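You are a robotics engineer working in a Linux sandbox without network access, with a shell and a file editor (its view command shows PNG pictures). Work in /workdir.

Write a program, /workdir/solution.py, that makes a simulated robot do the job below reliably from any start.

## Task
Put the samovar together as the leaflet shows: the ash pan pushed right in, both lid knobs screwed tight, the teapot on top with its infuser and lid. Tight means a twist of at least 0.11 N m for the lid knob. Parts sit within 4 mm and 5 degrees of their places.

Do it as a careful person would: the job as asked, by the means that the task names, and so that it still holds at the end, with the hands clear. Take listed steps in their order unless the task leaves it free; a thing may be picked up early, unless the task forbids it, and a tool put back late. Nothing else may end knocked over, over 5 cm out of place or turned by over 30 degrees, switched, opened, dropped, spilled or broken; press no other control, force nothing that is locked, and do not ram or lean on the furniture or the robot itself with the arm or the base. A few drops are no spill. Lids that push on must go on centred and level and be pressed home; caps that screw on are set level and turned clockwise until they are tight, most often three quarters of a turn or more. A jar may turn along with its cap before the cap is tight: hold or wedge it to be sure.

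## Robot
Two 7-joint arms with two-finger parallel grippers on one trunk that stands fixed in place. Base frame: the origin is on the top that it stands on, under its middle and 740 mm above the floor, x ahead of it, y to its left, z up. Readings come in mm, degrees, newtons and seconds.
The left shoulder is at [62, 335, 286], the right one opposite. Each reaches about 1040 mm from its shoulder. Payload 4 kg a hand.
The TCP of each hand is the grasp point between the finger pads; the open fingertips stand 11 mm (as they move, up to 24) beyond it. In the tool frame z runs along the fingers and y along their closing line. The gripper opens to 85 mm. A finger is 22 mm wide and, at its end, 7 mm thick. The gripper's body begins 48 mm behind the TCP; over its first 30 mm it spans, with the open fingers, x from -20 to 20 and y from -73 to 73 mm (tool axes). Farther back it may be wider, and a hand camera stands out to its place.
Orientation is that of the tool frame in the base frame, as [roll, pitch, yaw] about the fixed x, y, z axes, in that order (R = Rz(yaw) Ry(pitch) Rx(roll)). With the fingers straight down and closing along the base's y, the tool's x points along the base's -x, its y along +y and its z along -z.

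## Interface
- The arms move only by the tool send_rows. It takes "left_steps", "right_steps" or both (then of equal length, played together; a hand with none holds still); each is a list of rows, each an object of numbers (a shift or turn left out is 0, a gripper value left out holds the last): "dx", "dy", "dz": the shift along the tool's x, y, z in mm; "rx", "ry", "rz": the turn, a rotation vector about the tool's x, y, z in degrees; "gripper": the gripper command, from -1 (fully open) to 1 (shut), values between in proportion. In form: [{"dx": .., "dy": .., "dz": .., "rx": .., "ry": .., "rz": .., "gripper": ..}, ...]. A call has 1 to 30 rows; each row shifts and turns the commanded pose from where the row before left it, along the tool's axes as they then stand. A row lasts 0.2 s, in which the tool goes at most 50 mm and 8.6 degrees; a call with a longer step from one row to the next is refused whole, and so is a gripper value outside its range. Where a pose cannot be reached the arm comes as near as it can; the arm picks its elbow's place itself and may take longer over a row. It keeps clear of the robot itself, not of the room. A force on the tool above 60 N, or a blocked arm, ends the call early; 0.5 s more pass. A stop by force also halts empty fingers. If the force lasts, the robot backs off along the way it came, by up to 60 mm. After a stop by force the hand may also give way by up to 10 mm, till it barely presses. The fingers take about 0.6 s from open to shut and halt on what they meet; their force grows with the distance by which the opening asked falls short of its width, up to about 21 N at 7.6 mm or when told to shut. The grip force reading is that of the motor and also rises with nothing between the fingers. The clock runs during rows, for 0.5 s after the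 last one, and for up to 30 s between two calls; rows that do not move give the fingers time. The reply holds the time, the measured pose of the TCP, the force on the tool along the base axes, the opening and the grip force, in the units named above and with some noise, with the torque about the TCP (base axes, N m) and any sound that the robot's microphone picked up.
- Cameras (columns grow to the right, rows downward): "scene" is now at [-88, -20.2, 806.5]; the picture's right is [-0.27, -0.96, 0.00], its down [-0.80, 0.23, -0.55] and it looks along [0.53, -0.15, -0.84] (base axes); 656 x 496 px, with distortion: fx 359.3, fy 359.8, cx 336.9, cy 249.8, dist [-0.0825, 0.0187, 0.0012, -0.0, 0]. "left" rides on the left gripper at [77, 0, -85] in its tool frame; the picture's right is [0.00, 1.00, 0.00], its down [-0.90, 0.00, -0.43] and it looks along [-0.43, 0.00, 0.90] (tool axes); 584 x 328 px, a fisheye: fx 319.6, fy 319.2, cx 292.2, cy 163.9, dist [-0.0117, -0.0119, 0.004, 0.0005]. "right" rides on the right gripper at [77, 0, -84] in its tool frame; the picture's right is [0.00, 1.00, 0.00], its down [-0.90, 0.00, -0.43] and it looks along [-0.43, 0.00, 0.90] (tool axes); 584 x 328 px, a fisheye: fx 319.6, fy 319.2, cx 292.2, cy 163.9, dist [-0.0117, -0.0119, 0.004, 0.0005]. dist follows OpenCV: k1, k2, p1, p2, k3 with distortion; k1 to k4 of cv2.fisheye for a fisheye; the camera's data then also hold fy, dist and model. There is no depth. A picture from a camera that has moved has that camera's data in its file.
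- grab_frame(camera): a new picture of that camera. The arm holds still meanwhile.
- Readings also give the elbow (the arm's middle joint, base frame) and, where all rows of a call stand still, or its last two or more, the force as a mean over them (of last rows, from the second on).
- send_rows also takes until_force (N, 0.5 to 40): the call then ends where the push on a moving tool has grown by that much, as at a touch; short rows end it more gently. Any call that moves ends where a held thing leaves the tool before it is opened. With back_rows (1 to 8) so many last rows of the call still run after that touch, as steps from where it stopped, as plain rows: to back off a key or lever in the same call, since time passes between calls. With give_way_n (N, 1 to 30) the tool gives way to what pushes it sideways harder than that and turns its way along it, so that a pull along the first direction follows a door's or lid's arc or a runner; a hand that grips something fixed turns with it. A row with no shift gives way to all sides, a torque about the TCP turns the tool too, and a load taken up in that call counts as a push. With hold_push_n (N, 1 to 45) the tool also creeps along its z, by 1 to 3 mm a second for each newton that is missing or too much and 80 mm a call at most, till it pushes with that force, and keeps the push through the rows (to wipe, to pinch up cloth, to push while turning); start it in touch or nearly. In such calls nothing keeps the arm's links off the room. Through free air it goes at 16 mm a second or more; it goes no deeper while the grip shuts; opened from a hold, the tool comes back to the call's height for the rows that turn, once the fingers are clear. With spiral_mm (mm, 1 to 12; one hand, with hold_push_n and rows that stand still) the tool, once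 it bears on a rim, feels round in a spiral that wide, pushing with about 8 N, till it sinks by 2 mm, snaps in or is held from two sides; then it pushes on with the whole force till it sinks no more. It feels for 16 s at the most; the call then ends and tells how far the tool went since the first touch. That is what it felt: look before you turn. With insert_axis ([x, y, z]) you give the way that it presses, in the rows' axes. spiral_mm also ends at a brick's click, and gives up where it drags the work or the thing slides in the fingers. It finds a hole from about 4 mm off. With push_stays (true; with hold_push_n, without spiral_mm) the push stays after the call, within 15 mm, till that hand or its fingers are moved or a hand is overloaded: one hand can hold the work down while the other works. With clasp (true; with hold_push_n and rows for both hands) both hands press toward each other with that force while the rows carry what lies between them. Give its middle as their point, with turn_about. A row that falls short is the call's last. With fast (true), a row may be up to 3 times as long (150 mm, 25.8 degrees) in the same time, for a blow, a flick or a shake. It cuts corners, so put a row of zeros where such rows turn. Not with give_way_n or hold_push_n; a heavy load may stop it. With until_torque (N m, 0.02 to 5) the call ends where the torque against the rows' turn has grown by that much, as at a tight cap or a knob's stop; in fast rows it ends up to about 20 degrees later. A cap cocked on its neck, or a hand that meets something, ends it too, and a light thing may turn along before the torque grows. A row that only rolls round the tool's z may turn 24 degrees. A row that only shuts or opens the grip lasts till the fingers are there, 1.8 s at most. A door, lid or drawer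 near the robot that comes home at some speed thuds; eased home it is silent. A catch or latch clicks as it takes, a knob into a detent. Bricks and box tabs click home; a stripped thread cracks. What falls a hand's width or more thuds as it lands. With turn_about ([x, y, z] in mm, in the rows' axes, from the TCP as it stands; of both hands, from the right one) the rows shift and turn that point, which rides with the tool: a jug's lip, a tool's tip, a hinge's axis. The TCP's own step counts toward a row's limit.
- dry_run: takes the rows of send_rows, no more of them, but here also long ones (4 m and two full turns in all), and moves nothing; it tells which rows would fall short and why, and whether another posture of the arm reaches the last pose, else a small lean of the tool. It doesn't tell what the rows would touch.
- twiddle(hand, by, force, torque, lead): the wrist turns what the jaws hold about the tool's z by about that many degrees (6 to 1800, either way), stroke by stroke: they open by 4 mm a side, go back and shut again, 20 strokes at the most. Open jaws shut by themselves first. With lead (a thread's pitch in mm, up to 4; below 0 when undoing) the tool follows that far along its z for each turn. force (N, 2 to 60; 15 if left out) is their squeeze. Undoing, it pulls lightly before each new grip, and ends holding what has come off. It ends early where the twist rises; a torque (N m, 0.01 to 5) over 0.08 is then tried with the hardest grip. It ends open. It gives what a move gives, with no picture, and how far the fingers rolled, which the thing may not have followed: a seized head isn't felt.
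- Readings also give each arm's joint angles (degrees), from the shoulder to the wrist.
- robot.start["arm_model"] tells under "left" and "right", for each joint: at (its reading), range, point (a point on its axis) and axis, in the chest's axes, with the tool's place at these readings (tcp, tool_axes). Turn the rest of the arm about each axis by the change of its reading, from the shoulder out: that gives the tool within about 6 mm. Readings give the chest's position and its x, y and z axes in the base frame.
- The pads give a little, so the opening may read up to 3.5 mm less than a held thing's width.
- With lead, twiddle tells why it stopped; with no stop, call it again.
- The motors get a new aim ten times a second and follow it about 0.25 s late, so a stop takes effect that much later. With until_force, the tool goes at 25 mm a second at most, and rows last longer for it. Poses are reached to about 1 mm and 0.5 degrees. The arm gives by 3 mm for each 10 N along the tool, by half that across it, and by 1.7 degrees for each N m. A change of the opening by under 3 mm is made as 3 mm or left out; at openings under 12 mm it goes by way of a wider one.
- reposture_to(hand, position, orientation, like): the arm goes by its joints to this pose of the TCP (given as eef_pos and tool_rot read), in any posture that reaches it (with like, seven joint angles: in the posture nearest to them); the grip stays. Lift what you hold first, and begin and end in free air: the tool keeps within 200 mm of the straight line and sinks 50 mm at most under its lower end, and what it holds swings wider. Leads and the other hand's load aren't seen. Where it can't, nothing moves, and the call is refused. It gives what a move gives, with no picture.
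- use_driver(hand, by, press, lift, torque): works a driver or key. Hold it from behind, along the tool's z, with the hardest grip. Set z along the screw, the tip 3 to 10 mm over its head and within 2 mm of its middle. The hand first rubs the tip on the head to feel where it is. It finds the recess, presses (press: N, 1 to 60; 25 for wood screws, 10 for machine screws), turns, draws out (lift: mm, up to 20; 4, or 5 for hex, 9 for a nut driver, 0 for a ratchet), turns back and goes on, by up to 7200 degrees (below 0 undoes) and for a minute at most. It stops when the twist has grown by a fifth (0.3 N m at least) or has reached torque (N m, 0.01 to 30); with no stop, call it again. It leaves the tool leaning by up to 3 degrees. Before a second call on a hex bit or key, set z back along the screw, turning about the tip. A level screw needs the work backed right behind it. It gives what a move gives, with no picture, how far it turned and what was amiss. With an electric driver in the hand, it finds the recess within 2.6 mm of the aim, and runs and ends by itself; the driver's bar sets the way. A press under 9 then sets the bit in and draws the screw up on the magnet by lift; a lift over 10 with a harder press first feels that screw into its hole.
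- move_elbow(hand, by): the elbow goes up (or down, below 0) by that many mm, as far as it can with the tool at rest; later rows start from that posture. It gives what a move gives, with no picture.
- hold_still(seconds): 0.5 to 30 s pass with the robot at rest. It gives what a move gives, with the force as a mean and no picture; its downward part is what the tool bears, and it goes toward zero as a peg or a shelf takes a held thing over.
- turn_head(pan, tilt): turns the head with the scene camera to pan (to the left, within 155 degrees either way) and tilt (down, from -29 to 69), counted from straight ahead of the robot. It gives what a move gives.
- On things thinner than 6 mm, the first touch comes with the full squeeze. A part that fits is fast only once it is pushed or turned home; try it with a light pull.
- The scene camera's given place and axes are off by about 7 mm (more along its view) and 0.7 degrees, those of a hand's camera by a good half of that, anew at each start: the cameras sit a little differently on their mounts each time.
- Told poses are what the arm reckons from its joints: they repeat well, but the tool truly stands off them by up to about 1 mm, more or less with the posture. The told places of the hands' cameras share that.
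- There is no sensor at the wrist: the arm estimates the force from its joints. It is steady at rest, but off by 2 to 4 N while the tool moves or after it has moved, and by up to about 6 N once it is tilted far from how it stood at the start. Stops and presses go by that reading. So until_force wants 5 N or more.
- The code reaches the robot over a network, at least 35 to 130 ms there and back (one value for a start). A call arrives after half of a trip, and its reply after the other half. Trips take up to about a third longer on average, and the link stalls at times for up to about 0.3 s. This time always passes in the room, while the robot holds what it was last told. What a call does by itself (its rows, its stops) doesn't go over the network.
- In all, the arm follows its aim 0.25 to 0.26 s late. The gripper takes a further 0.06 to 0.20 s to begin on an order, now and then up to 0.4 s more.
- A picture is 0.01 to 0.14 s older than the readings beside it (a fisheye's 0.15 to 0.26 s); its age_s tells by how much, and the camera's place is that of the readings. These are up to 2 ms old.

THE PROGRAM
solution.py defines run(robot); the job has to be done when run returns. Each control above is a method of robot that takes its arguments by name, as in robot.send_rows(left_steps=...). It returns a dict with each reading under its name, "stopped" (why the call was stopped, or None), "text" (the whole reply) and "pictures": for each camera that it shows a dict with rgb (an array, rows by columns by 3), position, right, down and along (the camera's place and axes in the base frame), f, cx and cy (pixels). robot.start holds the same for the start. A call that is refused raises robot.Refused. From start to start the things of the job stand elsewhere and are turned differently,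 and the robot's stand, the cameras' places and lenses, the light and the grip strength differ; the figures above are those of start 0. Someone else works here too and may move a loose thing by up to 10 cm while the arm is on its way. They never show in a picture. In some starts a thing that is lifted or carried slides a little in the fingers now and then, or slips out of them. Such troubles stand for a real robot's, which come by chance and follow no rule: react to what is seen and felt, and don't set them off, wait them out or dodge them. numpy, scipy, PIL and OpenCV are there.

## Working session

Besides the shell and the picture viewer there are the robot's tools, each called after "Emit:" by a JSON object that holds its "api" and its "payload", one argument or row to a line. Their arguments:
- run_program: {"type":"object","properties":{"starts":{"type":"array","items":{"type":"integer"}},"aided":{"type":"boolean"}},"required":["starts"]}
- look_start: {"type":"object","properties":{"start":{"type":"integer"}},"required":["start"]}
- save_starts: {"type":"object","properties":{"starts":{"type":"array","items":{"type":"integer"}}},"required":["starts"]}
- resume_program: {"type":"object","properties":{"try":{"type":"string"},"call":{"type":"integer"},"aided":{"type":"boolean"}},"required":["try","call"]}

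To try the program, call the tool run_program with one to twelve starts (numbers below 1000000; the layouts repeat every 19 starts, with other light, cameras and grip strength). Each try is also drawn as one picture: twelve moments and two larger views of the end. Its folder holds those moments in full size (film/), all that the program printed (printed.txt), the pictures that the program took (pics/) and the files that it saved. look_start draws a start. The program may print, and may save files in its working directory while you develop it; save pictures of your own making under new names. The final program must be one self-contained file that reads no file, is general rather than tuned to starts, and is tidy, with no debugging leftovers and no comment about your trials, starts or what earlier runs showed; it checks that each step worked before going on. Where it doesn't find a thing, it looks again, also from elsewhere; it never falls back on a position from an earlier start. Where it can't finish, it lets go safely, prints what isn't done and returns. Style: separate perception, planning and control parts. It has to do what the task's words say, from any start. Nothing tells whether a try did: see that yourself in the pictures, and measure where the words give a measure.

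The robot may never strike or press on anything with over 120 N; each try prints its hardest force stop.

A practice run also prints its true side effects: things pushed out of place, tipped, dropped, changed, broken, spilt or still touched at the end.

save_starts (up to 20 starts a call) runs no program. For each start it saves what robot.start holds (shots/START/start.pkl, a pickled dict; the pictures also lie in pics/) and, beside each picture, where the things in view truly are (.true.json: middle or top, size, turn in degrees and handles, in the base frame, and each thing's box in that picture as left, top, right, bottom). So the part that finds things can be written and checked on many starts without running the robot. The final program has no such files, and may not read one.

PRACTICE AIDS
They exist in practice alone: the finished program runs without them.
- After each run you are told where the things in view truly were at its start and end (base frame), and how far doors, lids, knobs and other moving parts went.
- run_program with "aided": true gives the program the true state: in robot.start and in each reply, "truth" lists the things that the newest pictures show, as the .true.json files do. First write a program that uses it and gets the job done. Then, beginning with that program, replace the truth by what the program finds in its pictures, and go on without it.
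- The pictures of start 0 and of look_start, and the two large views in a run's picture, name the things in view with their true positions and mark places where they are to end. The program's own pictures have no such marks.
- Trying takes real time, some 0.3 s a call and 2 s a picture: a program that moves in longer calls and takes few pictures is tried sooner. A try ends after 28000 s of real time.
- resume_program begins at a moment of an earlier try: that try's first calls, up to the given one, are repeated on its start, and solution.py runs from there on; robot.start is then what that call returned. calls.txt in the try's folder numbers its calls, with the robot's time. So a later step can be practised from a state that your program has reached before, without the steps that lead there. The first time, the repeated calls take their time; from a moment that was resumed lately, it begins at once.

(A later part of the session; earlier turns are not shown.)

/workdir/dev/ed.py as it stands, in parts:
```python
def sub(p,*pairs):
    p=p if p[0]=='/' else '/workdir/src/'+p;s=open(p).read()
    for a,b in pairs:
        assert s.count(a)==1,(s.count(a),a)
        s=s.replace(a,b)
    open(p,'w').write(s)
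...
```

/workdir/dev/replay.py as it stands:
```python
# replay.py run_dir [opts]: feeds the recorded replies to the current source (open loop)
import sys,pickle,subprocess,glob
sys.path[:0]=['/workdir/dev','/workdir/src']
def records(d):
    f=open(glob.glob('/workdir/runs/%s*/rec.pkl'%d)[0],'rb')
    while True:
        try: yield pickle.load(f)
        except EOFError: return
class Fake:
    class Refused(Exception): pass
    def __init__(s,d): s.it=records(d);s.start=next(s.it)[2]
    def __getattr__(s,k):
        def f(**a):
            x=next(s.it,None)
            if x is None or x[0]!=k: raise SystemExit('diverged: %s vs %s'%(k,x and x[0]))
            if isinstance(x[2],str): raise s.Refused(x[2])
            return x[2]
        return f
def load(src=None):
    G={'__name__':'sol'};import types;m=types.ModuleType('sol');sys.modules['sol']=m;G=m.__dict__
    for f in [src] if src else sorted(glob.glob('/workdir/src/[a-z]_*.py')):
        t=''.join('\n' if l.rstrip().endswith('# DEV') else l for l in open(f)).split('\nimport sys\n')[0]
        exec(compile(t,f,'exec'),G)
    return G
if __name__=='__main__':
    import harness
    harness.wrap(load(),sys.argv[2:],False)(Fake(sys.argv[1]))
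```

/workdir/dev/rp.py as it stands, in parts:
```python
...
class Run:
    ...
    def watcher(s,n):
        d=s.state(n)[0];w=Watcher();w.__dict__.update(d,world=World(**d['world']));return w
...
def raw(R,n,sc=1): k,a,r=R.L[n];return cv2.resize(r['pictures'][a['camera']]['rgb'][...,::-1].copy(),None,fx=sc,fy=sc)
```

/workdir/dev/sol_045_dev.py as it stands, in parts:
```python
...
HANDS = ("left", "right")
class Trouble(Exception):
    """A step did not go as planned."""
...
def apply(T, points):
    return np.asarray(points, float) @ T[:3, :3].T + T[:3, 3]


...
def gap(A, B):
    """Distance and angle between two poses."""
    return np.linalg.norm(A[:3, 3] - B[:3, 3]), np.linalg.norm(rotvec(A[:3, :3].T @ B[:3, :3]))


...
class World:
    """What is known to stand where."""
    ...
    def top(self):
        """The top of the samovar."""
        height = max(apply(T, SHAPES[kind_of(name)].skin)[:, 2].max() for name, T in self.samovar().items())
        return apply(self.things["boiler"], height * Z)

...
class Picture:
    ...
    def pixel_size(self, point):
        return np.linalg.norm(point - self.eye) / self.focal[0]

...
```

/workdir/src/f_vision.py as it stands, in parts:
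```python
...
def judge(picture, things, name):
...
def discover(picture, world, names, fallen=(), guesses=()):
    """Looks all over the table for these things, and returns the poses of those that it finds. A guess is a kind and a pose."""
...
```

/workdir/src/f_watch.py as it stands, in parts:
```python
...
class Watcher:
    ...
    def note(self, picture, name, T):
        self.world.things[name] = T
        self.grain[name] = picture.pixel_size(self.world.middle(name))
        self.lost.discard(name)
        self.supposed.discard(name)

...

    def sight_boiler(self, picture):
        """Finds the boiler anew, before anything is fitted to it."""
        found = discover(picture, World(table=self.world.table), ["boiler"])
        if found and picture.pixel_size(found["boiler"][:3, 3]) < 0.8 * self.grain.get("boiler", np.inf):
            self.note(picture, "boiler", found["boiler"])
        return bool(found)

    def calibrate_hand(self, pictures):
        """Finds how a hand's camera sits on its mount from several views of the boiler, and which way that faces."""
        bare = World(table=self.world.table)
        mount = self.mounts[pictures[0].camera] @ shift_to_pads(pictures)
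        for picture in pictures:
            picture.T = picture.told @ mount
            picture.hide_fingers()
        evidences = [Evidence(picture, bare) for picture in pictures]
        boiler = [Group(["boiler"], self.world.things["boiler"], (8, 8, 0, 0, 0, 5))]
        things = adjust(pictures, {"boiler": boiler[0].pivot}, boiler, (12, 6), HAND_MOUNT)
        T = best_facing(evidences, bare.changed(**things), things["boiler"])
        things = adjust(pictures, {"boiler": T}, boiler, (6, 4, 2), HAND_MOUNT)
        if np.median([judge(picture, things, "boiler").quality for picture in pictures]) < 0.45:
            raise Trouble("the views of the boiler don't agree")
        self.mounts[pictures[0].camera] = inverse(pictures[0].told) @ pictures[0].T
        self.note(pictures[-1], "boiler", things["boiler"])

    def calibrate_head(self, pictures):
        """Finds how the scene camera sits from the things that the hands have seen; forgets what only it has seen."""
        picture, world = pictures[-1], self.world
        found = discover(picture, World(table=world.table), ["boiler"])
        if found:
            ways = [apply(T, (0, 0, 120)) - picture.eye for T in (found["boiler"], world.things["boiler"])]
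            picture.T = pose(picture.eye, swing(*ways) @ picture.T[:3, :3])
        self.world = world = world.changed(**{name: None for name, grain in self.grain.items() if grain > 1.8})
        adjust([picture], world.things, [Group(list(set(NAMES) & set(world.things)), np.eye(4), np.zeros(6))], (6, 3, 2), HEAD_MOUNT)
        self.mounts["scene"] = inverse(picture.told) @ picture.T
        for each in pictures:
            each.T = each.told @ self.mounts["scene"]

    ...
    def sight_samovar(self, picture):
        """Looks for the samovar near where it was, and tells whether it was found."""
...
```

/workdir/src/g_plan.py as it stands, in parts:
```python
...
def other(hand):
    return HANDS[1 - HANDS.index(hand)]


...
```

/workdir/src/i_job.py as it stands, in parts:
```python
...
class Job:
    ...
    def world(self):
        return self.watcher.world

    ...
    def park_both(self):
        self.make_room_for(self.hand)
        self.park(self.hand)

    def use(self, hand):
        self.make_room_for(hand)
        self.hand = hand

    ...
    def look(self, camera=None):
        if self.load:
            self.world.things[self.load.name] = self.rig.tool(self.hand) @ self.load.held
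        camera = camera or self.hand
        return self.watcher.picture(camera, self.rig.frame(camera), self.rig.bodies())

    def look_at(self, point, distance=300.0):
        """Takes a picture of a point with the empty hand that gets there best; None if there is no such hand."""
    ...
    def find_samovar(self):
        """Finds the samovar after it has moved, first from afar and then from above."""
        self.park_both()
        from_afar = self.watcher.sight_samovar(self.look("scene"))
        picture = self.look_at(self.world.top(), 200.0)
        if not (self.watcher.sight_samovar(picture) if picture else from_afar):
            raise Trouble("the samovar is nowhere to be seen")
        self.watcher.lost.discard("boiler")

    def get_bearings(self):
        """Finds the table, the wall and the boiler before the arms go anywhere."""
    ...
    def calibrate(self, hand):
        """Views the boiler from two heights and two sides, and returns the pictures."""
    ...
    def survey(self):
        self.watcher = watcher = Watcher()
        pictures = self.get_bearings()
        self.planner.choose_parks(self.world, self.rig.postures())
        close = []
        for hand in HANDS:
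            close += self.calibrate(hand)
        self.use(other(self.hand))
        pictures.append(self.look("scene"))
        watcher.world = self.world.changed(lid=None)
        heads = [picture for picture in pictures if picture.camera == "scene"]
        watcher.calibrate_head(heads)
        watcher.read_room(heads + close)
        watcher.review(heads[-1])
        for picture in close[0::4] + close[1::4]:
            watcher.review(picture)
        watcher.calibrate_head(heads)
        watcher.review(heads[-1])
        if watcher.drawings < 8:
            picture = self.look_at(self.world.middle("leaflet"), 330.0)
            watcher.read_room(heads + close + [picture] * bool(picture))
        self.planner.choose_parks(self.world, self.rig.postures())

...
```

```bash
cd /workdir && cat dev/rp.py dev/ed.py; W=170 dev/log 053_start2018 0 60 | head -120
```

```text
# helpers to rebuild pictures of a recorded run: R=Run('019'); w=R.watcher(n); p=R.pic(n,w)
import sys;sys.path[:0]=['/workdir/dev','/workdir/src']
from vt import *
from i_job import *
from replay import records
import glob,re
from harness import NAMES as TN
class Run:
    def __init__(s,d):
        s.d=glob.glob('/workdir/runs/%s*'%d)[0];s.L=list(records(d));s.rig=Rig(type('R',(),{'start':s.L[0][2]}))
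    def state(s,n):
        k=max(k for k in (int(re.findall(r'state(\d+)',f)[0]) for f in glob.glob(s.d+'/state*.pkl')) if k<=n)
        return pickle.load(open(s.d+'/state%d.pkl'%k,'rb'))
    def watcher(s,n):
        d=s.state(n)[0];w=Watcher();w.__dict__.update(d,world=World(**d['world']));return w
    def at(s,n):
        s.rig.reading=[r for k,a,r in s.L[:n+1] if not isinstance(r,str) and 'left_eef_pos' in r][-1];return s.rig
    def pic(s,n,w):
        k,a,r=s.L[n];return w.picture(a['camera'],r['pictures'][a['camera']],s.at(n).bodies())
    def truth(s,n,name): return [t for t in s.L[n][2]['truth'] if TN.get(t['name'])==name]
    def frames(s,cam=None): return [i for i,(k,a,r) in enumerate(s.L) if k=='grab_frame' and cam in(None,a['camera'])]
    def cases(s,kind=None):
        f=open(s.d+'/cases.pkl','rb')
        while True:
            try: k,ns,a,d=pickle.load(f)
            except EOFError: return
            if kind in(None,k): yield k,ns,a,d
    def case(s,c):
        k,ns,a,d=copy.deepcopy(c);w=Watcher();w.__dict__.update({x:y for x,y in d.items() if y is not None},world=World(**d['world']))
        return w,[s.pic(n,w) for n in ns],a
def vec(T): return np.r_[T[:3,3],rotvec(T[:3,:3])]
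def raw(R,n,sc=1): k,a,r=R.L[n];return cv2.resize(r['pictures'][a['camera']]['rgb'][...,::-1].copy(),None,fx=sc,fy=sc)
def sub(p,*pairs):
    p=p if p[0]=='/' else '/workdir/src/'+p;s=open(p).read()
    for a,b in pairs:
        assert s.count(a)==1,(s.count(a),a)
        s=s.replace(a,b)
    open(p,'w').write(s)
def cut(f,a,b,new):
    p='/workdir/src/'+f;s=open(p).read();i=s.index(a);j=s.index(b,i);open(p,'w').write(s[:i]+new+s[j:])
[3 t0] room [1288. 856.] drawings 9.6 [396. 580.] <leaflet [-2.6 -17.5 3.9] yaw -1.0 tilt 0.0/0> <boiler est-true [-0.4 -18.9 -0.] yaw -0.4 tilt 0.0/0>
[6 t13] repo left at [354.1 213.3 350.5] err [0.1 0.1 0.5] F [-0.3 0.3 0.6] op 85.2 (array([22., 1., 1., 98., -0., 81., 114.]), array([34., 0., 12., 98., 0., 82., 114.]))
[14 t37] mount left [0.33 0.83 -3.7 -0.2 0.45 0.12] [np.float64(0.75), np.float64(0.77), np.float64(0.79), np.float64(0.75)] <boiler [0.9 0.2 -0.] yaw 0.3 tilt 0.0/0>
[25 t74] mount right [2.14 -3.47 2.01 -0.41 0.31 -0.04] [np.float64(0.84), np.float64(0.73), np.float64(0.79), np.float64(0.02)] <boiler [-65.4 52.8 -0.] yaw -0.5 tilt 0.
[27 t83] mount scene [-10.88 13.12 -30.85 -2.55 -4.44 0.63]
[27 t83] room [1312. 880.] drawings 10.4 [405. 587.] <leaflet [6.4 -10.2 3.9] yaw 1.0 tilt 0.0/0> <boiler est-true [-65.4 52.8 -0.] yaw -0.5 tilt 0.0/0>
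[27 t83] review scene changed ['block new', 'teapot new', 'ring new', 'pan new', 'potlid new', 'insert new'] missing ['handle', 'knob 1', 'knob 2', 'infuser']
[27 t83] review left changed ['teapot 96', 'pan 98'] missing ['handle', 'insert', 'knob 1', 'knob 2', 'ring', 'infuser', 'potlid']
[27 t83] review right changed ['block 89', 'potlid 106', 'handle new', 'knob 1 new', 'infuser new'] missing ['insert', 'knob 2', 'ring']
[27 t83] review left changed ['lid 84'] missing ['insert', 'knob 2', 'ring']
[27 t83] review right changed ['ring 696'] missing ['insert', 'knob 2']
[27 t83] mount scene [-21.81 22.91 -41.54 -1.96 -3.61 0.77]
[27 t83] review scene changed ['block 89', 'pan 94', 'handle 87', 'lid new', 'teapot new', 'insert new'] missing ['knob 1', 'knob 2', 'ring', 'potlid']
[27 t83] STATE pan
[28 t83] review scene changed [] missing ['knob 1', 'knob 2', 'ring', 'potlid']
[28 t83] LOOK AT [395. 45. 12.]
[31 t120] review right changed ['block 89', 'lid 87', 'potlid new'] missing ['pan', 'knob 1', 'knob 2', 'ring', 'infuser']
[31 t120] LOOK AT [185. 150. 12.]
[33 t134] Trouble: the samovar is not where it was
[34 t137] send right at [184.6 149.6 360.2] err [-0.4 -0.4 0.] F [-1.5 0.6 -0.3] op 85.2 
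[37 t143] sight samovar scene True 1.00/0.72/0.86 <boiler [-65. 52.6 -0.] yaw -0.2 tilt 0.0/0>
[37 t143] LOOK AT [354.7 233.28 180.]
[39 t149] repo left at [354.9 233.1 379.9] err [0.2 -0.2 -0.1] F [-1.2 -0.4 0.5] op 85.2 (array([18., -1., 1., 94., 0., 87., 72.]), array([4., -0., -14., 93., 0., 87., 72
[40 t149] sight samovar left True 0.85/0.87/0.94 <boiler [1.5 0.3 -0.] yaw 0.9 tilt 0.0/0>
[40 t149] STATE pan
[41 t149] Trouble: the samovar is not where it was
[43 t154] sight samovar scene True 1.00/0.73/0.86 <boiler [-65. 52.5 -0.] yaw -0.2 tilt 0.0/0>
[43 t154] LOOK AT [354.7 233.23 180.]
[45 t160] repo left at [353.9 232.5 380.3] err [-0.8 -0.7 0.3] F [-0.4 -0.8 0.5] op 85.2 (array([18., -1., 1., 94., 0., 87., 72.]), array([9., -0., -9., 93., 0., 87., 72.
[46 t160] sight samovar left True 0.84/0.90/0.93 <boiler [60. 2.6 -0.] yaw 89.0 tilt 0.0/0>
[46 t160] STATE pan
[47 t160] Trouble: the samovar is not where it was
[49 t165] sight samovar scene True 1.00/0.73/0.86 <boiler [-65.1 52.5 -0.] yaw -0.2 tilt 0.0/0>
[49 t165] LOOK AT [354.63 233.23 180.]
[51 t171] repo left at [354. 232.6 380.] err [-0.6 -0.6 -0.] F [-0.3 -1.1 -0.8] op 85.2 (array([18., -1., 1., 94., 0., 87., 72.]), array([6., -0., -12., 93., 0., 87., 72.
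[52 t171] sight samovar left True 0.84/0.90/0.93 <boiler [60.1 2.9 -0.] yaw 89.2 tilt 0.0/0>
[52 t171] STATE pan
[53 t171] Trouble: the samovar is not where it was
[55 t176] sight samovar scene True 1.00/0.73/0.86 <boiler [-65. 52.6 -0.] yaw -0.1 tilt 0.0/0>
[55 t176] LOOK AT [354.7 233.27 180.]
[57 t182] repo left at [354.1 233. 379.8] err [-0.6 -0.3 -0.2] F [0. -0.5 0.3] op 85.2 (array([18., -1., 1., 94., 0., 87., 72.]), array([0., -0., -17., 93., -0., 87., 72.
[58 t182] sight samovar left True 0.87/0.89/0.93 <boiler [59.9 2.5 -0.] yaw 89.2 tilt 0.0/0>
[58 t182] STATE pan
[59 t182] Trouble: the samovar is not where it was
```

```bash
cd /workdir && grep -n "def best_facing" -A22 src/f_vision.py; grep -h "mount left\|mount right" runs/05[0-3]*/printed.txt runs/04[5-9]*/printed.txt | sed 's/np.float64//g' | python3 -c "
import sys,re
import numpy as np
Q=[[float(x) for x in re.findall(r'\((-?[\d.]+)\)',l)] for l in sys.stdin]
Q=np.array([q for q in Q if len(q)==4]);print(len(Q));print(np.sort(Q,0)[:8])
"; cat dev/mont.py | head -20
```

```text
344:def best_facing(evidences, world, boiler):
345-    """The boiler's pose, turned so that its tap and its plinth are where the pictures show them."""
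346-    def score(T):
347-        return sum(each.outskirts(world.samovar(T)) * each.picture.pixel_size(T[:3, 3]) for each in evidences)
348-
349-    return max((boiler @ turn(Z, yaw) for yaw in range(0, 360, 4)), key=score)
350-
351-
352-def turned_to_studs(pictures, lid):
353-    """The lid's pose, turned so that its studs are where the pictures show brass with edges on the smooth copper."""
354-    poses, scores = [lid @ turn(Z, yaw) for yaw in sorted(range(-90, 90, 2), key=abs)], 0.0
355-    marks = [(x + r * np.cos(a), r * np.sin(a), z) for x in (-STUD, STUD) for r, z in ((4.5, 14), (4.5, 20), (1, 26))
356-             for a in np.radians(range(0, 360, 45))]
357-    points = np.array([apply(T, marks) for T in poses])
358-    for picture in pictures:
359-        busy = cv2.GaussianBlur(edge_maps(picture).max(0) + 0.25, (0, 0), 2 / picture.pixel_size(lid[:3, 3]))
360-        brass = np.clip((likelihood(picture.tints, BRASS) - likelihood(picture.tints, COPPER)) / 2 + 0.3, 0, 1)
361-        scores += (sample(np.float32(busy * brass), picture.project(points)) * picture.shows(points)).mean(1)
362-    return poses[scores.argmax()]
363-
364-
365-def level_group(world, name, slack=8.0, yaw=10.0):
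366-    """A thing on its own, free to shift and turn on its floor."""
0
[]
import sys,cv2,numpy as np
out=sys.argv[1];cols=int(sys.argv[2]);sc=float(sys.argv[3]);fs=sys.argv[4:]
ims=[]
for f in fs:
    i=cv2.imread(f); i=cv2.resize(i,None,fx=sc,fy=sc,interpolation=cv2.INTER_CUBIC if sc>1 else cv2.INTER_AREA)
    cv2.putText(i,f.split('/')[-1][:-4],(4,14),0,0.5,(0,255,255),1);ims.append(i)
H=max(i.shape[0] for i in ims);W=max(i.shape[1] for i in ims)
rows=(len(ims)+cols-1)//cols
M=np.zeros((rows*H,cols*W,3),np.uint8)
for k,i in enumerate(ims): M[k//cols*H:k//cols*H+i.shape[0],k%cols*W:k%cols*W+i.shape[1]]=i
cv2.imwrite(out,M)
```

```bash
cd /workdir && cat src/f_vision.py
```

```text
from e_camera import *  # DEV


class Faces:
    """Samples of one thing's surface that a picture should show, and the share of the thing that they are."""

    def __init__(self, picture, things, name):
        shape, T = SHAPES[kind_of(name)], things[name]
        corners = picture.project(apply(T, shape.skin))
        low, high = corners.min(0) - 2, corners.max(0) + 2
        self.step = max(1.0, np.sqrt(np.prod(high - low) / 1000))
        pixels = np.mgrid[low[0]:high[0]:self.step, low[1]:high[1]:self.step].reshape(2, -1).T
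        rays = picture.rays(pixels)
        depth, material, _ = shape.cast(apply(inverse(T), picture.eye), rays @ T[:3, :3])
        hit = np.flatnonzero(np.isfinite(depth))
        others = {each: pose for each, pose in things.items() if each != name}
        seen = hit[(cast_all(others, picture.eye, rays[hit])[0] > depth[hit] - 2) & picture.shows_at(pixels[hit], depth[hit])]
        self.points, self.pixels = picture.eye + rays[seen] * depth[seen, None], pixels[seen]
        self.material, self.share = material[seen], len(seen) / max(len(hit), 1)
        self.area = len(seen) * self.step ** 2


class Edges:
    """Samples of one thing's edges that a picture should show."""

    def __init__(self, picture, things, name, spacing=None):
        shape, T, eye = SHAPES[kind_of(name)], things[name], picture.eye
        size = picture.pixel_size(apply(T, shape.centre))
        points, tangents = shape.edges(apply(inverse(T), eye), size * (spacing or np.clip(shape.radius / size / 20, 1.5, 4)))
        points, tangents = apply(T, points), tangents @ T[:3, :3].T
        sides = np.cross(unit(points - eye), tangents)
        keep = picture.shows(points) & (np.linalg.norm(sides, axis=1) > 0.3)
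        points, tangents, sides = points[keep], tangents[keep], unit(sides[keep])
        rays = unit(np.vstack([unit(points - eye) + way * sides for way in (-3e-4, 3e-4)]))
        depth, material, normal, _ = (np.array(np.split(each, 2)) for each in cast_all(things, eye, rays))
        depth = depth - np.linalg.norm(points - eye, axis=1)
        sharp = (np.abs(depth[0] - depth[1]) > 3) | (material[0] != material[1])
        keep = (depth.max(0) > -1.5) & (np.abs(depth.min(0)) < 5) & (sharp | (np.sum(normal[0] * normal[1], 1) < 0.7))
        self.materials, self.worth = material[:, keep], np.where(sharp, CONTRAST[material[0], material[1]], 0.15)[keep]
        self.lay(picture, points[keep], tangents[keep])

    def lay(self, picture, points, tangents):
        """Finds where the samples lie in the picture and how they run there."""
        self.picture, self.points, self.pixels = picture, points, picture.project(points)
        sides = unit(np.cross(points - picture.eye, tangents))
        self.along = unit(picture.project(points + 0.01 * tangents) - self.pixels)
        across = (picture.project(points + 0.01 * sides) - self.pixels) / 0.01
        across -= self.along * np.sum(across * self.along, 1, keepdims=True)
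        self.across, self.slopes = unit(across), sides * np.linalg.norm(across, axis=1, keepdims=True)
        self.direction = np.round(np.arctan2(across[:, 1], across[:, 0]) * 6 / np.pi).astype(int) % 6

    def matches(self, reach):
        """Where steps in colour lie across each sample, in pixels, and how much each looks like that edge."""
        picture, s = self.picture, np.arange(-reach - 1.5, reach + 1.51, 0.5)
        line = self.pixels[:, None] + self.across[:, None] * s[:, None]
        lines = np.array([sample(picture.light, line + k * self.along[:, None]) for k in (-1, 0, 1)])
        light = lines.mean(0)
        step = np.linalg.norm(light[:, 2:] - light[:, :-2], axis=2)
        slant = np.linalg.norm(lines[2] - lines[0], axis=2)[:, 3:-3] / 2
        before, peak, after = step[:, 1:-3], step[:, 2:-2], step[:, 3:-1]
        strength = (peak - slant) / (light[:, 3:-3].mean(2) + 0.005) ** 0.55
        shown = picture.shows_at(line[:, 3:-3], np.linalg.norm(self.points - picture.eye, axis=1)[:, None])
        strength *= (peak >= before) & (peak > after) & shown
        tint = sample(picture.tints, line)
        colours = suits(tint[:, :-6], self.materials[0, :, None]) + suits(tint[:, 6:], self.materials[1, :, None])
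        offsets = s[3:-3] + np.clip(0.25 * (before - after) / np.minimum(before - 2 * peak + after, -1e-9), -0.3, 0.3)
        return offsets, np.clip((strength - 0.03) / 0.2, 0, 2) ** 0.7 * (0.3 + 0.35 * colours)

    def rates(self, pivot):
        """How many pixels the samples move for each shift and turn of the pivot's frame."""
        turning = np.radians(np.cross(self.points - pivot[:3, 3], self.slopes))
        return np.hstack([self.slopes @ pivot[:3, :3], turning @ pivot[:3, :3]])


class PadEdges(Edges):
    """Samples of the edges of the finger pads, as the hand's own camera sees them."""

    def __init__(self, picture):
        lines = PAD_LINES + (0, picture.opening / 2, finger_tip(picture.opening))
        lines = apply(picture.tool, np.vstack([lines, lines * (1, -1, 1)]))
        points, tangents = along_lines(lines, 1.0)
        self.materials, self.worth = np.full((2, len(points)), ANY), np.ones(len(points))
        self.lay(picture.unmasked(), points, tangents)


@dataclass
class Group:
    """Things that move as one, and how far they may be off in shifts and turns of the pivot's frame."""
    names: list
    pivot: np.ndarray
    freedom: tuple
    focus: float = np.inf  # edges farther than this from the pivot count little


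def screw(x):
    return pose(x[:3], Rotation.from_rotvec(x[3:], degrees=True).as_matrix())


def adjust(pictures, things, groups, reaches=(5, 2.5), mount=np.zeros(6)):
    """Moves the first group, and the others within it, till their edges lie on those in the pictures.

    Given a freedom, the camera's mount moves too.
    """
    spread, start, whole = np.concatenate([*(group.freedom for group in groups), mount]) + 1e-4, things, groups[0]
    x, mounted = np.zeros(len(spread)), [picture.T for picture in pictures]
    for reach in reaches:
        rows = []
        for picture, name in itertools.product(pictures, whole.names):
            edges = Edges(picture, things, name)
            J = np.hstack([*(edges.rates(group.pivot) * (name in group.names) for group in groups), -edges.rates(picture.T)])
            found, strength = edges.matches(reach)
            near = np.exp(-np.sum((edges.points - whole.pivot[:3, 3]) ** 2, 1) / whole.focus ** 2)
            rows.append((J, found + (J @ x)[:, None], strength, edges.worth * (0.05 + near)))
        for picture in (picture for picture in pictures if mount.any() and picture.tool is not None):
            edges = PadEdges(picture)
            J = np.hstack([np.zeros((len(edges.points), len(x) - 6)), -edges.rates(picture.T)])
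            found, strength = edges.matches(min(reach, 3))
            found, strength = (np.pad(each, ((0, 0), (0, rows[0][1].shape[1] - strength.shape[1]))) for each in
                               np.broadcast_arrays(found, strength))
            rows.append((J, found + (J @ x)[:, None], strength, edges.worth))
        J, offsets, strengths, worth = map(np.concatenate, zip(*rows))
        for width in np.geomspace(reach * 0.7, 0.6, 10):
            odds = strengths * np.exp(-0.5 * ((offsets - (J @ x)[:, None]) / width) ** 2)
            odds *= (worth / (odds.sum(1) + 0.15))[:, None]
            x = np.linalg.solve(J.T @ (J * odds.sum(1)[:, None]) + np.diag(spread ** -2.0), J.T @ np.sum(odds * offsets, 1))
        things = dict(start)
        for group, motion in reversed(list(zip(groups, x.reshape(-1, 6)))):
            things.update({name: group.pivot @ screw(motion) @ inverse(group.pivot) @ things[name] for name in group.names})
        for picture, T in zip(pictures, mounted):
            picture.T = T @ screw(x[-6:])
    return things


@dataclass
class Verdict:
    """How much of a thing is in view, and how well its edges and colours agree with the picture."""
    share: float
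    edges: float
    colours: float
    area: float = 1e-3  # in pixels

    @property
    def quality(self):
        return self.edges * self.colours

    @property
    def tinged(self):
        """The verdict on a part that lies on the samovar, and so mirrors its copper."""
        return replace(self, colours=self.colours ** 0.3)

    @property
    def refuted(self):
        """Colours count for little where little shows, as that lies in the shade or the glow of what hides the rest."""
        return self.edges * self.colours ** min(1, self.share / 0.6) < 0.35

    @property
    def found(self):
        return self.share > 0.35 and self.quality > 0.5 + 0.15 * (1 - self.share)


def pan_is_flipped(picture, things):
    """Whether a picture shows the pan's plain bottom where its shaded hollow should be, or the other way round."""
    T, eye = things["pan"], picture.eye
    facing = unit(eye - apply(T, PAN_BODY)) @ T[:3, 2]
    grid = np.mgrid[-17:18, 12:52, 1:2].reshape(3, -1).T
    points = apply(T, grid * (1, 1, 20.8 if facing > 0 else 0.3))
    seen = picture.shows(points) & (cast_all(things, eye, unit(points - eye))[0] > np.linalg.norm(points - eye, axis=1) - 2)
    if seen.mean() < 0.5 or abs(facing) < 0.3 or picture.pixel_size(T[:3, 3]) > 0.8:
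        return False
    shade = np.log(sample(cv2.GaussianBlur(picture.rgb.mean(2), (0, 0), 1), picture.project(points[seen])) + 0.02)
    unevenness = np.std(shade - grid[seen] @ np.linalg.lstsq(grid[seen], shade, rcond=None)[0])
    return unevenness < 0.08 if facing > 0 else unevenness > 0.17


def judge(picture, things, name):
    faces, edges = Faces(picture, things, name), Edges(picture, things, name)
    if len(faces.points) < 10 or len(edges.points) < 10:
        return Verdict(0.0, 0.0, 0.0)
    offsets, strengths = edges.matches(2.0)
    support = np.minimum(2 * strengths, 1) * np.exp(-0.5 * (offsets / 1.2) ** 2)
    colours = suits(sample(picture.tints, faces.pixels), faces.material)
    if name == "pan" and pan_is_flipped(picture, things):
        colours = 0.6 * colours
    return Verdict(faces.share, np.average(support.max(1), weights=edges.worth), colours.mean(), faces.area)


def judge_together(picture, things, names):
    verdicts = np.array([astuple(judge(picture, things, name)) for name in names])
    alone = {name: things[name] for name in names}
    whole = sum(Faces(picture.unmasked(), alone, name).area for name in names)
    area = verdicts[:, 3]
    return Verdict(area.sum() / (whole + 1), *np.average(verdicts[:, 1:3], 0, area), area.sum())


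def best_fit(pictures, things, name, trials, enough=1.0):
    """Fits a thing from several starts, each with a handicap, a pose and a group; returns the best merit and its pose."""
    best = -1.0, None
    for handicap, T, group in trials:
        if best[0] < enough - handicap:
            fitted = adjust(pictures, {**things, name: T}, [group], (7, 3, 2))
            verdicts = [judge(picture, fitted, name) for picture in pictures]
            merit = np.average([each.quality for each in verdicts], weights=[each.share + 1e-3 for each in verdicts]) - handicap
            best = max(best, (merit, fitted[name]), key=first)
    return best


def edge_maps(picture):
    """For each of six directions and each pixel, what speaks for an edge."""
    smooth = cv2.GaussianBlur(picture.rgb, (0, 0), 0.7)
    dx, dy = (cv2.Sobel(smooth, -1, *way, scale=1 / 8) / (smooth.mean(2, keepdims=True) + 0.2) for way in ((1, 0), (0, 1)))
    steps = [np.abs(dx * np.cos(a) + dy * np.sin(a)).max(2) for a in np.arange(6, dtype=np.float32) * np.pi / 6]
    return np.array([cv2.GaussianBlur(np.clip(18 * (step - across) - 0.2, 0, 1.3), (0, 0), 0.8) - 0.25
                     for step, across in zip(steps, steps[3:] + steps[:3])])


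def shift_to_pads(pictures):
    """The shift of a hand's camera, in its own frame, with which the pads are where its pictures show them."""
    picture, edges = pictures[0], PadEdges(pictures[0])
    maps = np.sum([edge_maps(each) for each in pictures], 0)
    shifts = np.mgrid[-10:10.1:0.8, -10:10.1:0.8, -15:15.1:1.5].reshape(3, -1).T
    pixels = picture.project(edges.points - (shifts @ picture.T[:3, :3].T)[:, None])
    scores = sum(sample(maps[i], pixels[:, edges.direction == i]).sum(1) for i in range(6))
    return pose(shifts[scores.argmax()])


SEEDS = dict(boiler=2, lid=2, infuser=8, knob=5, handle=5)


class Evidence:
    """For each pixel, what speaks for each material and for edges of six directions, beyond the things known."""

    def __init__(self, picture, world):
        self.picture = picture
        self.likely = np.array([likelihood(picture.tints, material) for material in range(ANY)])
        self.known = np.logaddexp(self.likely[TABLE], -2.5)
        T, half = world.table
        top = apply(T, np.mgrid[-1:1:40j, -1:1:40j, 0:1].reshape(3, -1).T * [*(half - 8), 0])
        self.clear = picture.open & picture.silhouette([top])
        self.steps, self.stack = edge_maps(picture), None
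        for name, T in in_sight(world.things):
            self.explain(name, T)

    def explain(self, name, T):
        covered = self.picture.outline_of(SHAPES[kind_of(name)], T, 1)
        if name == "block":
            self.known[covered] = np.logaddexp(self.likely[WOOD][covered], -2.5)
            self.steps[:, covered] *= 0.5
        else:
            self.clear &= ~covered
        self.stack = None

    def set_against(self, things):
        """Takes these things as the backdrop before which a part may show."""
        picture, (rows, columns) = self.picture, np.indices(self.clear.shape).reshape(2, -1)
        depth, material, _, owner = cast_all(things, picture.eye, picture.rays(np.c_[columns, rows].astype(float)))
        depth, material, owner = (each.reshape(self.clear.shape) for each in (depth, np.minimum(material, HOLLOW), owner))
        self.known = np.logaddexp(np.take_along_axis(self.likely, material[None], 0)[0], -2.5)
        self.steps[:, ndimage.morphological_gradient(depth + 100 * material, 5) > 15] = 0
        self.clear, self.stack = self.clear | picture.open & (owner != ""), None

    def at(self, channels, pixels):
        if self.stack is None:
            self.stack = np.concatenate([np.clip((self.likely - self.known) / 2, -1, 1), self.steps]) * self.clear
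            self.stack[[STEEL, CREAM]] = 0
            self.stack[:, [0, -1]] = self.stack[:, :, [0, -1]] = 0
        height, width = self.clear.shape
        columns, rows = (np.clip(pixels[..., i] + 0.5, 0, end - 1).astype(np.int32) for i, end in enumerate((width, height)))
        return self.stack.ravel()[(channels * height + rows) * width + columns]

    def samples(self, things):
        """Points on the faces and edges of these things, what should show there, and how much that counts."""
        picture, samples = self.picture.unmasked(), []
        for name in things:
            faces = Faces(picture, things, name)
            edges, plain = Edges(picture, things, name, 1.5 * faces.step), faces.material < ANY
            samples += [(faces.points[plain], faces.material[plain], np.full(plain.sum(), faces.step ** 2)),
                        (edges.points, ANY + edges.direction, 5 * edges.worth * faces.step)]
        return map(np.concatenate, zip(*samples))

    def outskirts(self, samovar):
        """The score of what stands out from the boiler's round body."""
        points, channels, weights = self.samples(samovar)
        beyond = np.linalg.norm((points - samovar["boiler"][:3, 3])[:, :2], axis=1) > 76
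        return self.at(channels, self.picture.project(points)) @ (weights * beyond)

    def slide_group(self, things, step, count):
        """The best of the shifts of these things that lie on a level grid, after its score."""
        picture, (points, channels, weights) = self.picture, self.samples(things)
        offsets = step * np.mgrid[-count:count + 1, -count:count + 1].reshape(2, -1).T
        pixels = picture.project(points)
        rates = np.array([(picture.project(points + axis) - pixels).ravel() for axis in (X, Y)])
        scores = self.at(channels, pixels + (offsets @ rates).reshape(len(offsets), -1, 2)) @ weights
        return scores.max(), np.append(offsets[scores.argmax()], 0)

    def slide(self, kind, T, step, count):
        """The best of the poses that lie on a level grid about T, after its score."""
        score, offset = self.slide_group({kind: T}, step, count)
        return score, moved(T, offset)

    def best_near(self, kind, rest, spot):
        """The best pose of a part that rests in that way near a spot on its floor, after its score."""
        shape, size, upright = SHAPES[kind], self.picture.pixel_size(spot), rest[0] % 180 == rest[1] % 180 == 0
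        period = 360 if not upright else 0 if REPEATS[kind] == ROUND else 360 / REPEATS[kind]
        span = 0.6 * shape.radius + 6
        step, bulky = max(1.3 * size, span / 10), upright and kind in ("boiler", "lid", "teapot")
        rounds = [(np.arange(0, period, 60 if bulky else 20), step, int(span / step) + 1), ([-7, 0, 7], step / 2.5, 4)]
        rounds += [(np.arange(0, period, 10), step / 6, 1)] * bulky + [([-3, 0, 3], step / 6, 3)]
        score, T = 0.0, resting(kind, rest, spot[0], spot[1], 0, spot[2])
        for yaws, step, count in rounds:
            about = pose(T[:3, 3] if bulky else apply(T, shape.centre))
            tries = [self.slide(kind, about @ turn(Z, yaw) @ inverse(about) @ T, step, count) for yaw in (yaws if period else [0])]
            score, T = max(tries, key=first)
            if score < 0:
                break
        return score, T

    def grounded(self, kind, T, floor):
        """The pose moved along the line of sight till the part touches that floor."""
        ray = apply(T, SHAPES[kind].centre) - self.picture.eye
        return moved(T, ray * (floor - apply(T, SHAPES[kind].hull)[:, 2].min()) / ray[2])

    def tip_to_fit(self, kind, T, floor):
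        """Tips a part this way and that for as long as its score grows; returns the score and the pose."""
        best, centre, size = (-np.inf, T), pose(SHAPES[kind].centre), self.picture.pixel_size(T[:3, 3])
        for angle in (12, 12, 8, 8, 5, 3):
            tipped = [best[1] @ centre @ turn(axis, sense * angle) @ inverse(centre) for axis in (X, Y, Z) for sense in (1, -1)]
            best = max([best] + [self.slide(kind, self.grounded(kind, each, floor), size, 4) for each in tipped], key=first)
        return best

    def seeds(self, kind, world):
        """Spots on the table or the block where the part's colours gather."""
        shape, (T, half), cell = SHAPES[kind], world.table, 4.0
        grid = apply(T, np.mgrid[-half[0]:half[0]:cell, -half[1]:half[1]:cell, 0:1].transpose(1, 2, 3, 0)[:, :, 0])
        grid[..., 2] = world.floor(grid)
        pixels = self.picture.project(grid + shape.centre[2] * Z)
        signs = np.maximum(0, np.max([self.at(material, pixels) for material in SIGNS[kind]], 0))
        busy = np.maximum(0, np.max([self.at(ANY + direction, pixels) for direction in range(6)], 0))
        signs, busy = (ndimage.gaussian_filter(each, shape.radius / cell / 3.5) for each in (signs, busy))
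        signs *= np.minimum(1, 12 * busy)
        peaks = (signs == ndimage.maximum_filter(signs, int(1.5 * shape.radius / cell) | 1)) & (signs > 0.05)
        return grid[peaks][np.argsort(-signs[peaks])]


def best_facing(evidences, world, boiler):
    """The boiler's pose, turned so that its tap and its plinth are where the pictures show them."""
    def score(T):
        return sum(each.outskirts(world.samovar(T)) * each.picture.pixel_size(T[:3, 3]) for each in evidences)

    return max((boiler @ turn(Z, yaw) for yaw in range(0, 360, 4)), key=score)


def turned_to_studs(pictures, lid):
    """The lid's pose, turned so that its studs are where the pictures show brass with edges on the smooth copper."""
    poses, scores = [lid @ turn(Z, yaw) for yaw in sorted(range(-90, 90, 2), key=abs)], 0.0
    marks = [(x + r * np.cos(a), r * np.sin(a), z) for x in (-STUD, STUD) for r, z in ((4.5, 14), (4.5, 20), (1, 26))
             for a in np.radians(range(0, 360, 45))]
    points = np.array([apply(T, marks) for T in poses])
    for picture in pictures:
        busy = cv2.GaussianBlur(edge_maps(picture).max(0) + 0.25, (0, 0), 2 / picture.pixel_size(lid[:3, 3]))
        brass = np.clip((likelihood(picture.tints, BRASS) - likelihood(picture.tints, COPPER)) / 2 + 0.3, 0, 1)
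        scores += (sample(np.float32(busy * brass), picture.project(points)) * picture.shows(points)).mean(1)
    return poses[scores.argmax()]


def level_group(world, name, slack=8.0, yaw=10.0):
    """A thing on its own, free to shift and turn on its floor."""
    return Group([name], pose(world.middle(name)), (slack, slack, 0, 0, 0, yaw))


def resting_poses(evidence, world, name, spot, rests):
    """Yields the poses that fit best for a thing that rests near a spot in one of these ways."""
    kind, picture = kind_of(name), evidence.picture
    for rest, floor in itertools.product(rests, world.floors_about(spot, 20)):
        score, T = evidence.best_near(kind, rest, picture.on_level(picture.project(spot), floor))
        about = pose(apply(T, PAN_BODY if kind == "pan" else SHAPES[kind].centre * Z))
        for flip in FLIPS.get(kind, [0]) if score > 0 else []:
            there = world.changed(**{name: about @ turn(Z, flip) @ inverse(about) @ T})
            fitted = adjust([picture], there.things, [level_group(there, name)], (4, 2))[name]
            yield turned_to_studs([picture], fitted) if kind == "lid" else fitted


def leaning_poses(evidence, world, name, spot):
    """Yields the poses that fit best for a part that lies anyhow near a spot."""
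    kind = kind_of(name)
    rough = sorted((evidence.best_near(kind, rest, spot) for rest in RESTS[kind] + all_rests(kind)), key=first)[-6:]
    for _, T in sorted((evidence.tip_to_fit(kind, T, spot[2]) for score, T in rough if score > 0), key=first)[-3:]:
        there = world.changed(**{name: T})
        yield adjust([evidence.picture], there.things, [Group([name], pose(there.middle(name)), (3, 3, 0.5, 4, 4, 4))], (5, 3, 2))[name]


def poses_on_samovar(picture, world, kind):
    """Yields the rough poses that fit best for a part that lies on the boiler or in it."""
    evidence, others = Evidence(picture, world), world.samovar()
    evidence.set_against(others)
    for rest, floor in itertools.product(RESTS[kind], [BOILER_TOP] + [MOAT[2]] * ("lid" not in (kind, *others))):
        spots = [apply(others["boiler"] @ turn(Z, angle), (46, 0, floor)) for angle in range(0, 360, 30)]
        for _, T in sorted((evidence.best_near(kind, rest, spot) for spot in spots), key=first)[-2:]:
            for each in T, evidence.tip_to_fit(kind, T, floor)[1]:
                if world.room(apply(each, SHAPES[kind].skin), 0.0) > -14:
                    yield each


def discover(picture, world, names, fallen=(), guesses=()):
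    """Looks all over the table for these things, and returns the poses of those that it finds. A guess is a kind and a pose."""
    evidence, found, world = Evidence(picture, world), {}, world.changed()

    def appraise(name, poses, handicap=0.0):
        for T in poses:
            verdict = judge(picture, {**world.things, name: T}, name)
            verdict.edges -= handicap + 0.04 * (picture.camera == "scene" and T[2, 2] < -0.9)
            if verdict.found and world.has_place(name, T):
                yield verdict.quality, T

    def candidates(name):
        kind = kind_of(name)
        offers = list(appraise(name, (T for each, T in guesses if each == kind), 0.02))
        spots = evidence.seeds(kind, world)[:SEEDS.get(kind, 3)]
        for spot in spots:
            offers += appraise(name, resting_poses(evidence, world, name, spot, RESTS[kind][:None if kind in (*fallen, "knob") else 1]))
        for spot in spots[:2] if kind in fallen and kind in GRIPS and picture.camera != "scene" else ():
            if all(quality < 0.72 for quality, _ in offers):
                offers += appraise(name, leaning_poses(evidence, world, name, spot), 0.08)
        return [(evidence.slide(kind, T, 0.0, 0)[0] * quality ** 2, name, T) for quality, T in offers]

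    for batch in (["boiler"], ["lid", "block", "teapot"], ["ring", "potlid", "pan", "insert"], ["infuser", "knob", "handle"]):
        for _ in range(2):
            wanted = {kind_of(name): name for name in reversed(names) if kind_of(name) in batch and name not in found}
            offers = sorted((offer for name in wanted.values() for offer in candidates(name)), key=first, reverse=True)
            for _, name, T in offers:
                if name not in found and world.has_place(name, T):
                    found[name] = world.things[name] = T
                    evidence.explain(name, T)
            if not offers:
                break
    return found


def find_leaflet(pictures, world):
    """Where the leaflet's rows of drawings match best: how many of the twelve do, and its pose."""
    panels = np.array([(x, y, 0) for y in (220, 131, 40) for x in (-147, -49, 49, 147)])
    hues = np.array([1, 1, 1, 1, 1, 1, 1, 1, -1, -1, 1, 1])
    marks = apply(LEAFLET_FACE, panels[:, None] + [(-8, -8, 0), (8, -8, 0), (0, 8, 0), (-44, 0, 0), (44, 0, 0)])
    layers = []
    for picture in pictures:
        shown = picture.open & ~np.any([picture.outline_of(SHAPES[kind_of(name)], T, 2) for name, T in in_sight(world.things)
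                                        if name != "leaflet"], 0)
        layers.append(np.dstack([picture.tints[..., 0], suits(picture.tints, CREAM), shown]).astype(np.float32))

    def match(spots, R):
        scores = []
        for picture, layer in zip(pictures, layers):
            red, paper, shown = np.moveaxis(sample(layer, picture.project(spots[:, None, None] + marks @ R.T)), -1, 0)
            ink = np.clip(hues * (red[..., :3].mean(-1) - red[..., 3:].mean(-1)) / (0.09 + 0.04 * hues), 0, 1)
            facing = (picture.eye - spots - R @ LEAFLET_FACE[:3, 3]) @ R @ LEAFLET_FACE[:3, 2] > 30
            scores.append((1.5 * ink * paper[..., 3:].min(-1) - 0.5) * shown.min(-1) * facing[:, None])
        total = np.sum(scores, (0, 2))
        return total.max(), np.max(scores, 0)[total.argmax()].sum(), pose(spots[total.argmax()], R)

    T, half = world.table
    back = np.mgrid[100 - half[0]:half[0] - 100:16, 0:half[1] - 60:16, 0:1].reshape(3, -1).T
    best = max((match(apply(T, back * side), T[:3, :3] @ rotation(Z, 90 - 90 * side + yaw))
                for side in (1, -1) for yaw in range(-42, 43, 6)), key=first)[2]
    near = np.mgrid[-20:21:4, -20:21:4, 0:1].reshape(3, -1).T + best[:3, 3]
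    return max((match(near, best[:3, :3] @ rotation(Z, yaw)) for yaw in range(-6, 7)), key=first)[1:]
```

```bash
cd /workdir && ls runs | tail -30; ls runs/053_start2018* | head; cat dev/log; cat > /tmp/t1.py <<'E'
from rp import *
R=Run('053_start2018')
ims=[raw(R,n) for n in (40,46,52)]
cv2.imwrite('/tmp/m.png',np.vstack(ims))
E
dev/py /tmp/t1.py
```

```text
050_start2001
050_start2002
050_start2003
050_start2004
050_start2005
050_start2006
050_start2007
050_start2008
050_start2009
050_start2010
050_start2011
050_start2012
051_start2002
051_start2003
051_start2010
051_start2011
052_start248
052_start257
053_start2013
053_start2014
053_start2015
053_start2016
053_start2017
053_start2018
053_start2019
053_start2020
053_start2021
053_start2024
053_start2027
053_start2029
calls.txt
cases.pkl
film
film.png
pics
printed.txt
rec.pkl
solution.py
state100.pkl
state106.pkl
#!/bin/bash
# log RUN [from to]: condensed trace
f=$(ls -d /workdir/runs/$1*| head -1)/trace.txt; [ -f $f ] || f=${f%trace.txt}printed.txt
awk -v a=${2:-0} -v b=${3:-99999} '{ if (match($0,/^\[[0-9]+/)) n=substr($0,2,RLENGTH-1)+0; if (n>=a && n<=b) print }' $f | sed 's/stopped in row \([0-9]*\) ([a-z]* hand): the force on the tool changed.*/STOP/; s/  */ /g; s/est-true //; s/\[ /[/g; s/ \]/]/g; s/ c[0-9]*\]/]/' | cut -c1-${W:-190}
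```

View /tmp/m.png

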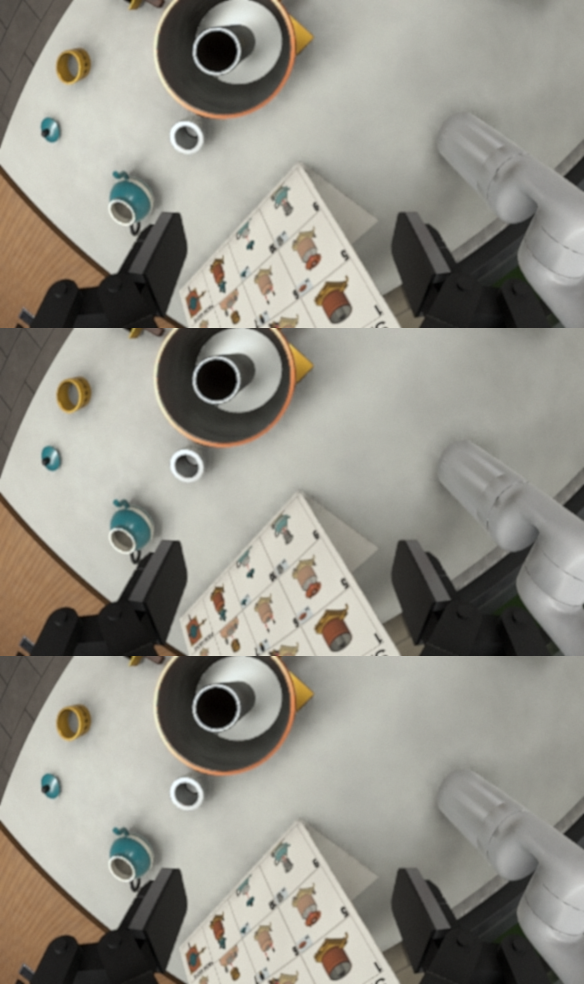

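```bash
cd /workdir && cat runs/0[345]*/printed.txt runs/0[345]*/trace.txt 2>/dev/null | grep -a "mount left\|mount right\|mount  *left\|mount  *right" | sed 's/np.float64//g' | python3 -c "
import sys,re
import numpy as np
Q=[[float(x) for x in re.findall(r'\((-?[\d.]+)\)',l)] for l in sys.stdin]
print(len(Q))
Q=np.array([q for q in Q if len(q)==4]);print(len(Q));print(np.sort(Q,0)[:10])
"; ls runs/053_start2018/ | grep -v state; grep -n "calibrate\|sight_samovar" dev/harness.py
```

```text
182
182
[[0.42 0.5  0.5  0.01]
 [0.48 0.62 0.64 0.01]
 [0.51 0.62 0.64 0.02]
 [0.59 0.62 0.66 0.56]
 [0.64 0.63 0.69 0.68]
 [0.64 0.65 0.7  0.68]
 [0.66 0.67 0.7  0.71]
 [0.67 0.68 0.7  0.71]
 [0.67 0.69 0.71 0.72]
 [0.68 0.69 0.71 0.72]]
calls.txt
cases.pkl
film
film.png
pics
printed.txt
rec.pkl
solution.py
trace.txt
60:    after(W,'calibrate_hand',lambda w,r,p:P('mount',p[0].camera,vec(w.mounts[p[0].camera]),[round(g.judge(x,w.world.things,'boiler').quality,2) for x in p],tr('boiler')))
61:    after(W,'calibrate_head',lambda w,r,p:P('mount scene',vec(w.mounts['scene'])))
95:    after(W,'sight_samovar',lambda w,r,p:P('  sight samovar',p.camera,r,qs(w,[p],'lid' if 'lid' in w.world.fitted else 'boiler'),tr('boiler')))
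100:    for k in ('in_fingers','measure','follow_samovar','review','sight_samovar'): case(k)
```

```bash
cd /workdir && cat > /tmp/e1.py <<'E'
from ed import *
sub('f_watch.py',
('''        if np.median([judge(picture, things, "boiler").quality for picture in pictures]) < 0.45:
''','''        qualities = [judge(picture, things, "boiler").quality for picture in pictures]
        if np.median(qualities) < 0.45 or qualities[-1] < 0.3:
'''),
('''    def sight_boiler(self, picture):
        """Finds the boiler anew, before anything is fitted to it."""
        found = discover(picture, World(table=self.world.table), ["boiler"])
        if found and picture.pixel_size(found["boiler"][:3, 3]) < 0.8 * self.grain.get("boiler", np.inf):
            self.note(picture, "boiler", found["boiler"])
        return bool(found)
''','''    def bare_boiler(self, picture):
        """The pose in which a picture shows the boiler before anything is fitted to it, or None."""
        return discover(picture, World(table=self.world.table), ["boiler"]).get("boiler")

    def sight_boiler(self, picture):
        T = self.bare_boiler(picture)
        if T is not None and picture.pixel_size(T[:3, 3]) < 0.8 * self.grain.get("boiler", np.inf):
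            self.note(picture, "boiler", T)

    def boiler_has_moved(self, before, after):
        poses = self.bare_boiler(before), self.bare_boiler(after)
        return all(T is not None for T in poses) and gap(*poses)[0] > 8
'''),
('''        found = discover(picture, World(table=world.table), ["boiler"])
        if found:
            ways = [apply(T, (0, 0, 120)) - picture.eye for T in (found["boiler"], world.things["boiler"])]
''','''        seen = self.bare_boiler(picture)
        if seen is not None:
            ways = [apply(T, (0, 0, 120)) - picture.eye for T in (seen, world.things["boiler"])]
'''))
sub('i_job.py',
('''        close = []
        for hand in HANDS:
            close += self.calibrate(hand)
        self.use(other(self.hand))
        pictures.append(self.look("scene"))
''','''        self.park_both()
        before = self.look("scene")
        close = [picture for hand in HANDS for picture in self.calibrate(hand)]
        self.park_both()
        pictures.append(self.look("scene"))
        if watcher.boiler_has_moved(before, pictures[-1]):
            raise Trouble("the boiler has moved while the cameras were being set by it")
'''),
('''        from_afar = self.watcher.sight_samovar(self.look("scene"))
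        picture = self.look_at(self.world.top(), 200.0)
        if not (self.watcher.sight_samovar(picture) if picture else from_afar):
            raise Trouble("the samovar is nowhere to be seen")
''','''        found = self.watcher.sight_samovar(self.look("scene"))
        for _ in range(2):
            aim = self.world.top()
            if picture := self.look_at(aim, 200.0):
                found = self.watcher.sight_samovar(picture)
            if np.linalg.norm(self.world.top() - aim) < 30:
                break
        if not found:
            raise Trouble("the samovar is nowhere to be seen")
'''))
E
dev/py /tmp/e1.py; grep -n "sight_boiler" src/*.py dev/harness.py; grep -n "def choose_parks" -A32 src/g_plan.py; grep -al "0.01)\|0.02)" runs/0[345]*/trace.txt | xargs grep -a "mount [lr].*(0.0[12])" | cut -c1-200
```

```text
src/f_watch.py:79:    def sight_boiler(self, picture):
src/i_job.py:201:        self.watcher.sight_boiler(pictures[0])
src/i_job.py:204:        self.watcher.sight_boiler(pictures[1])
442:    def choose_parks(self, world, postures):
443-        """For each arm, a posture with the hand high, close to the shoulder and away from the samovar."""
444-        self.parks = dict(postures)
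445-        for hand, arm in self.arms.items():
446-            q = np.array([(q1, 14, 0, 66, 0, 100, np.clip(postures[hand][6], -90, 90)) for q1 in range(-120, 121, 10)], float)
447-            tool = arm.tool_places(q)
448-            away = np.minimum(np.linalg.norm((tool - world.middle("boiler"))[:, :2], axis=1), 480)
449-            room = world.room(arm.link_balls(q)[0][:, 4:], 120.0)
450-            self.parks[hand] = q[np.argmax(away + np.minimum(np.abs(tool[:, 1]), 450) + 0.2 * tool[:, 0] + 10 * room)]
runs/036_start237/trace.txt:[13 t34 c10] mount left [-3.09  3.54  3.16 -0.14  0.22  0.26] [np.float64(0.83), np.float64(0.77), np.float64(0.83), np.float64(0.01)] <boiler est-true [-91.7  -9.   -0. ] 
runs/053_start2018/trace.txt:[25 t74 c18] mount right [ 2.14 -3.47  2.01 -0.41  0.31 -0.04] [np.float64(0.84), np.float64(0.73), np.float64(0.79), np.float64(0.02)] <boiler est-true [-65.4  52.8  -0. 
runs/053_start2024/trace.txt:[13 t35 c10] mount left [-2.79  2.44  4.07 -0.02  0.51  0.07] [np.float64(0.77), np.float64(0.67), np.float64(0.82), np.float64(0.01)] <boiler est-true [-15.3  65.2  -0. ]
```

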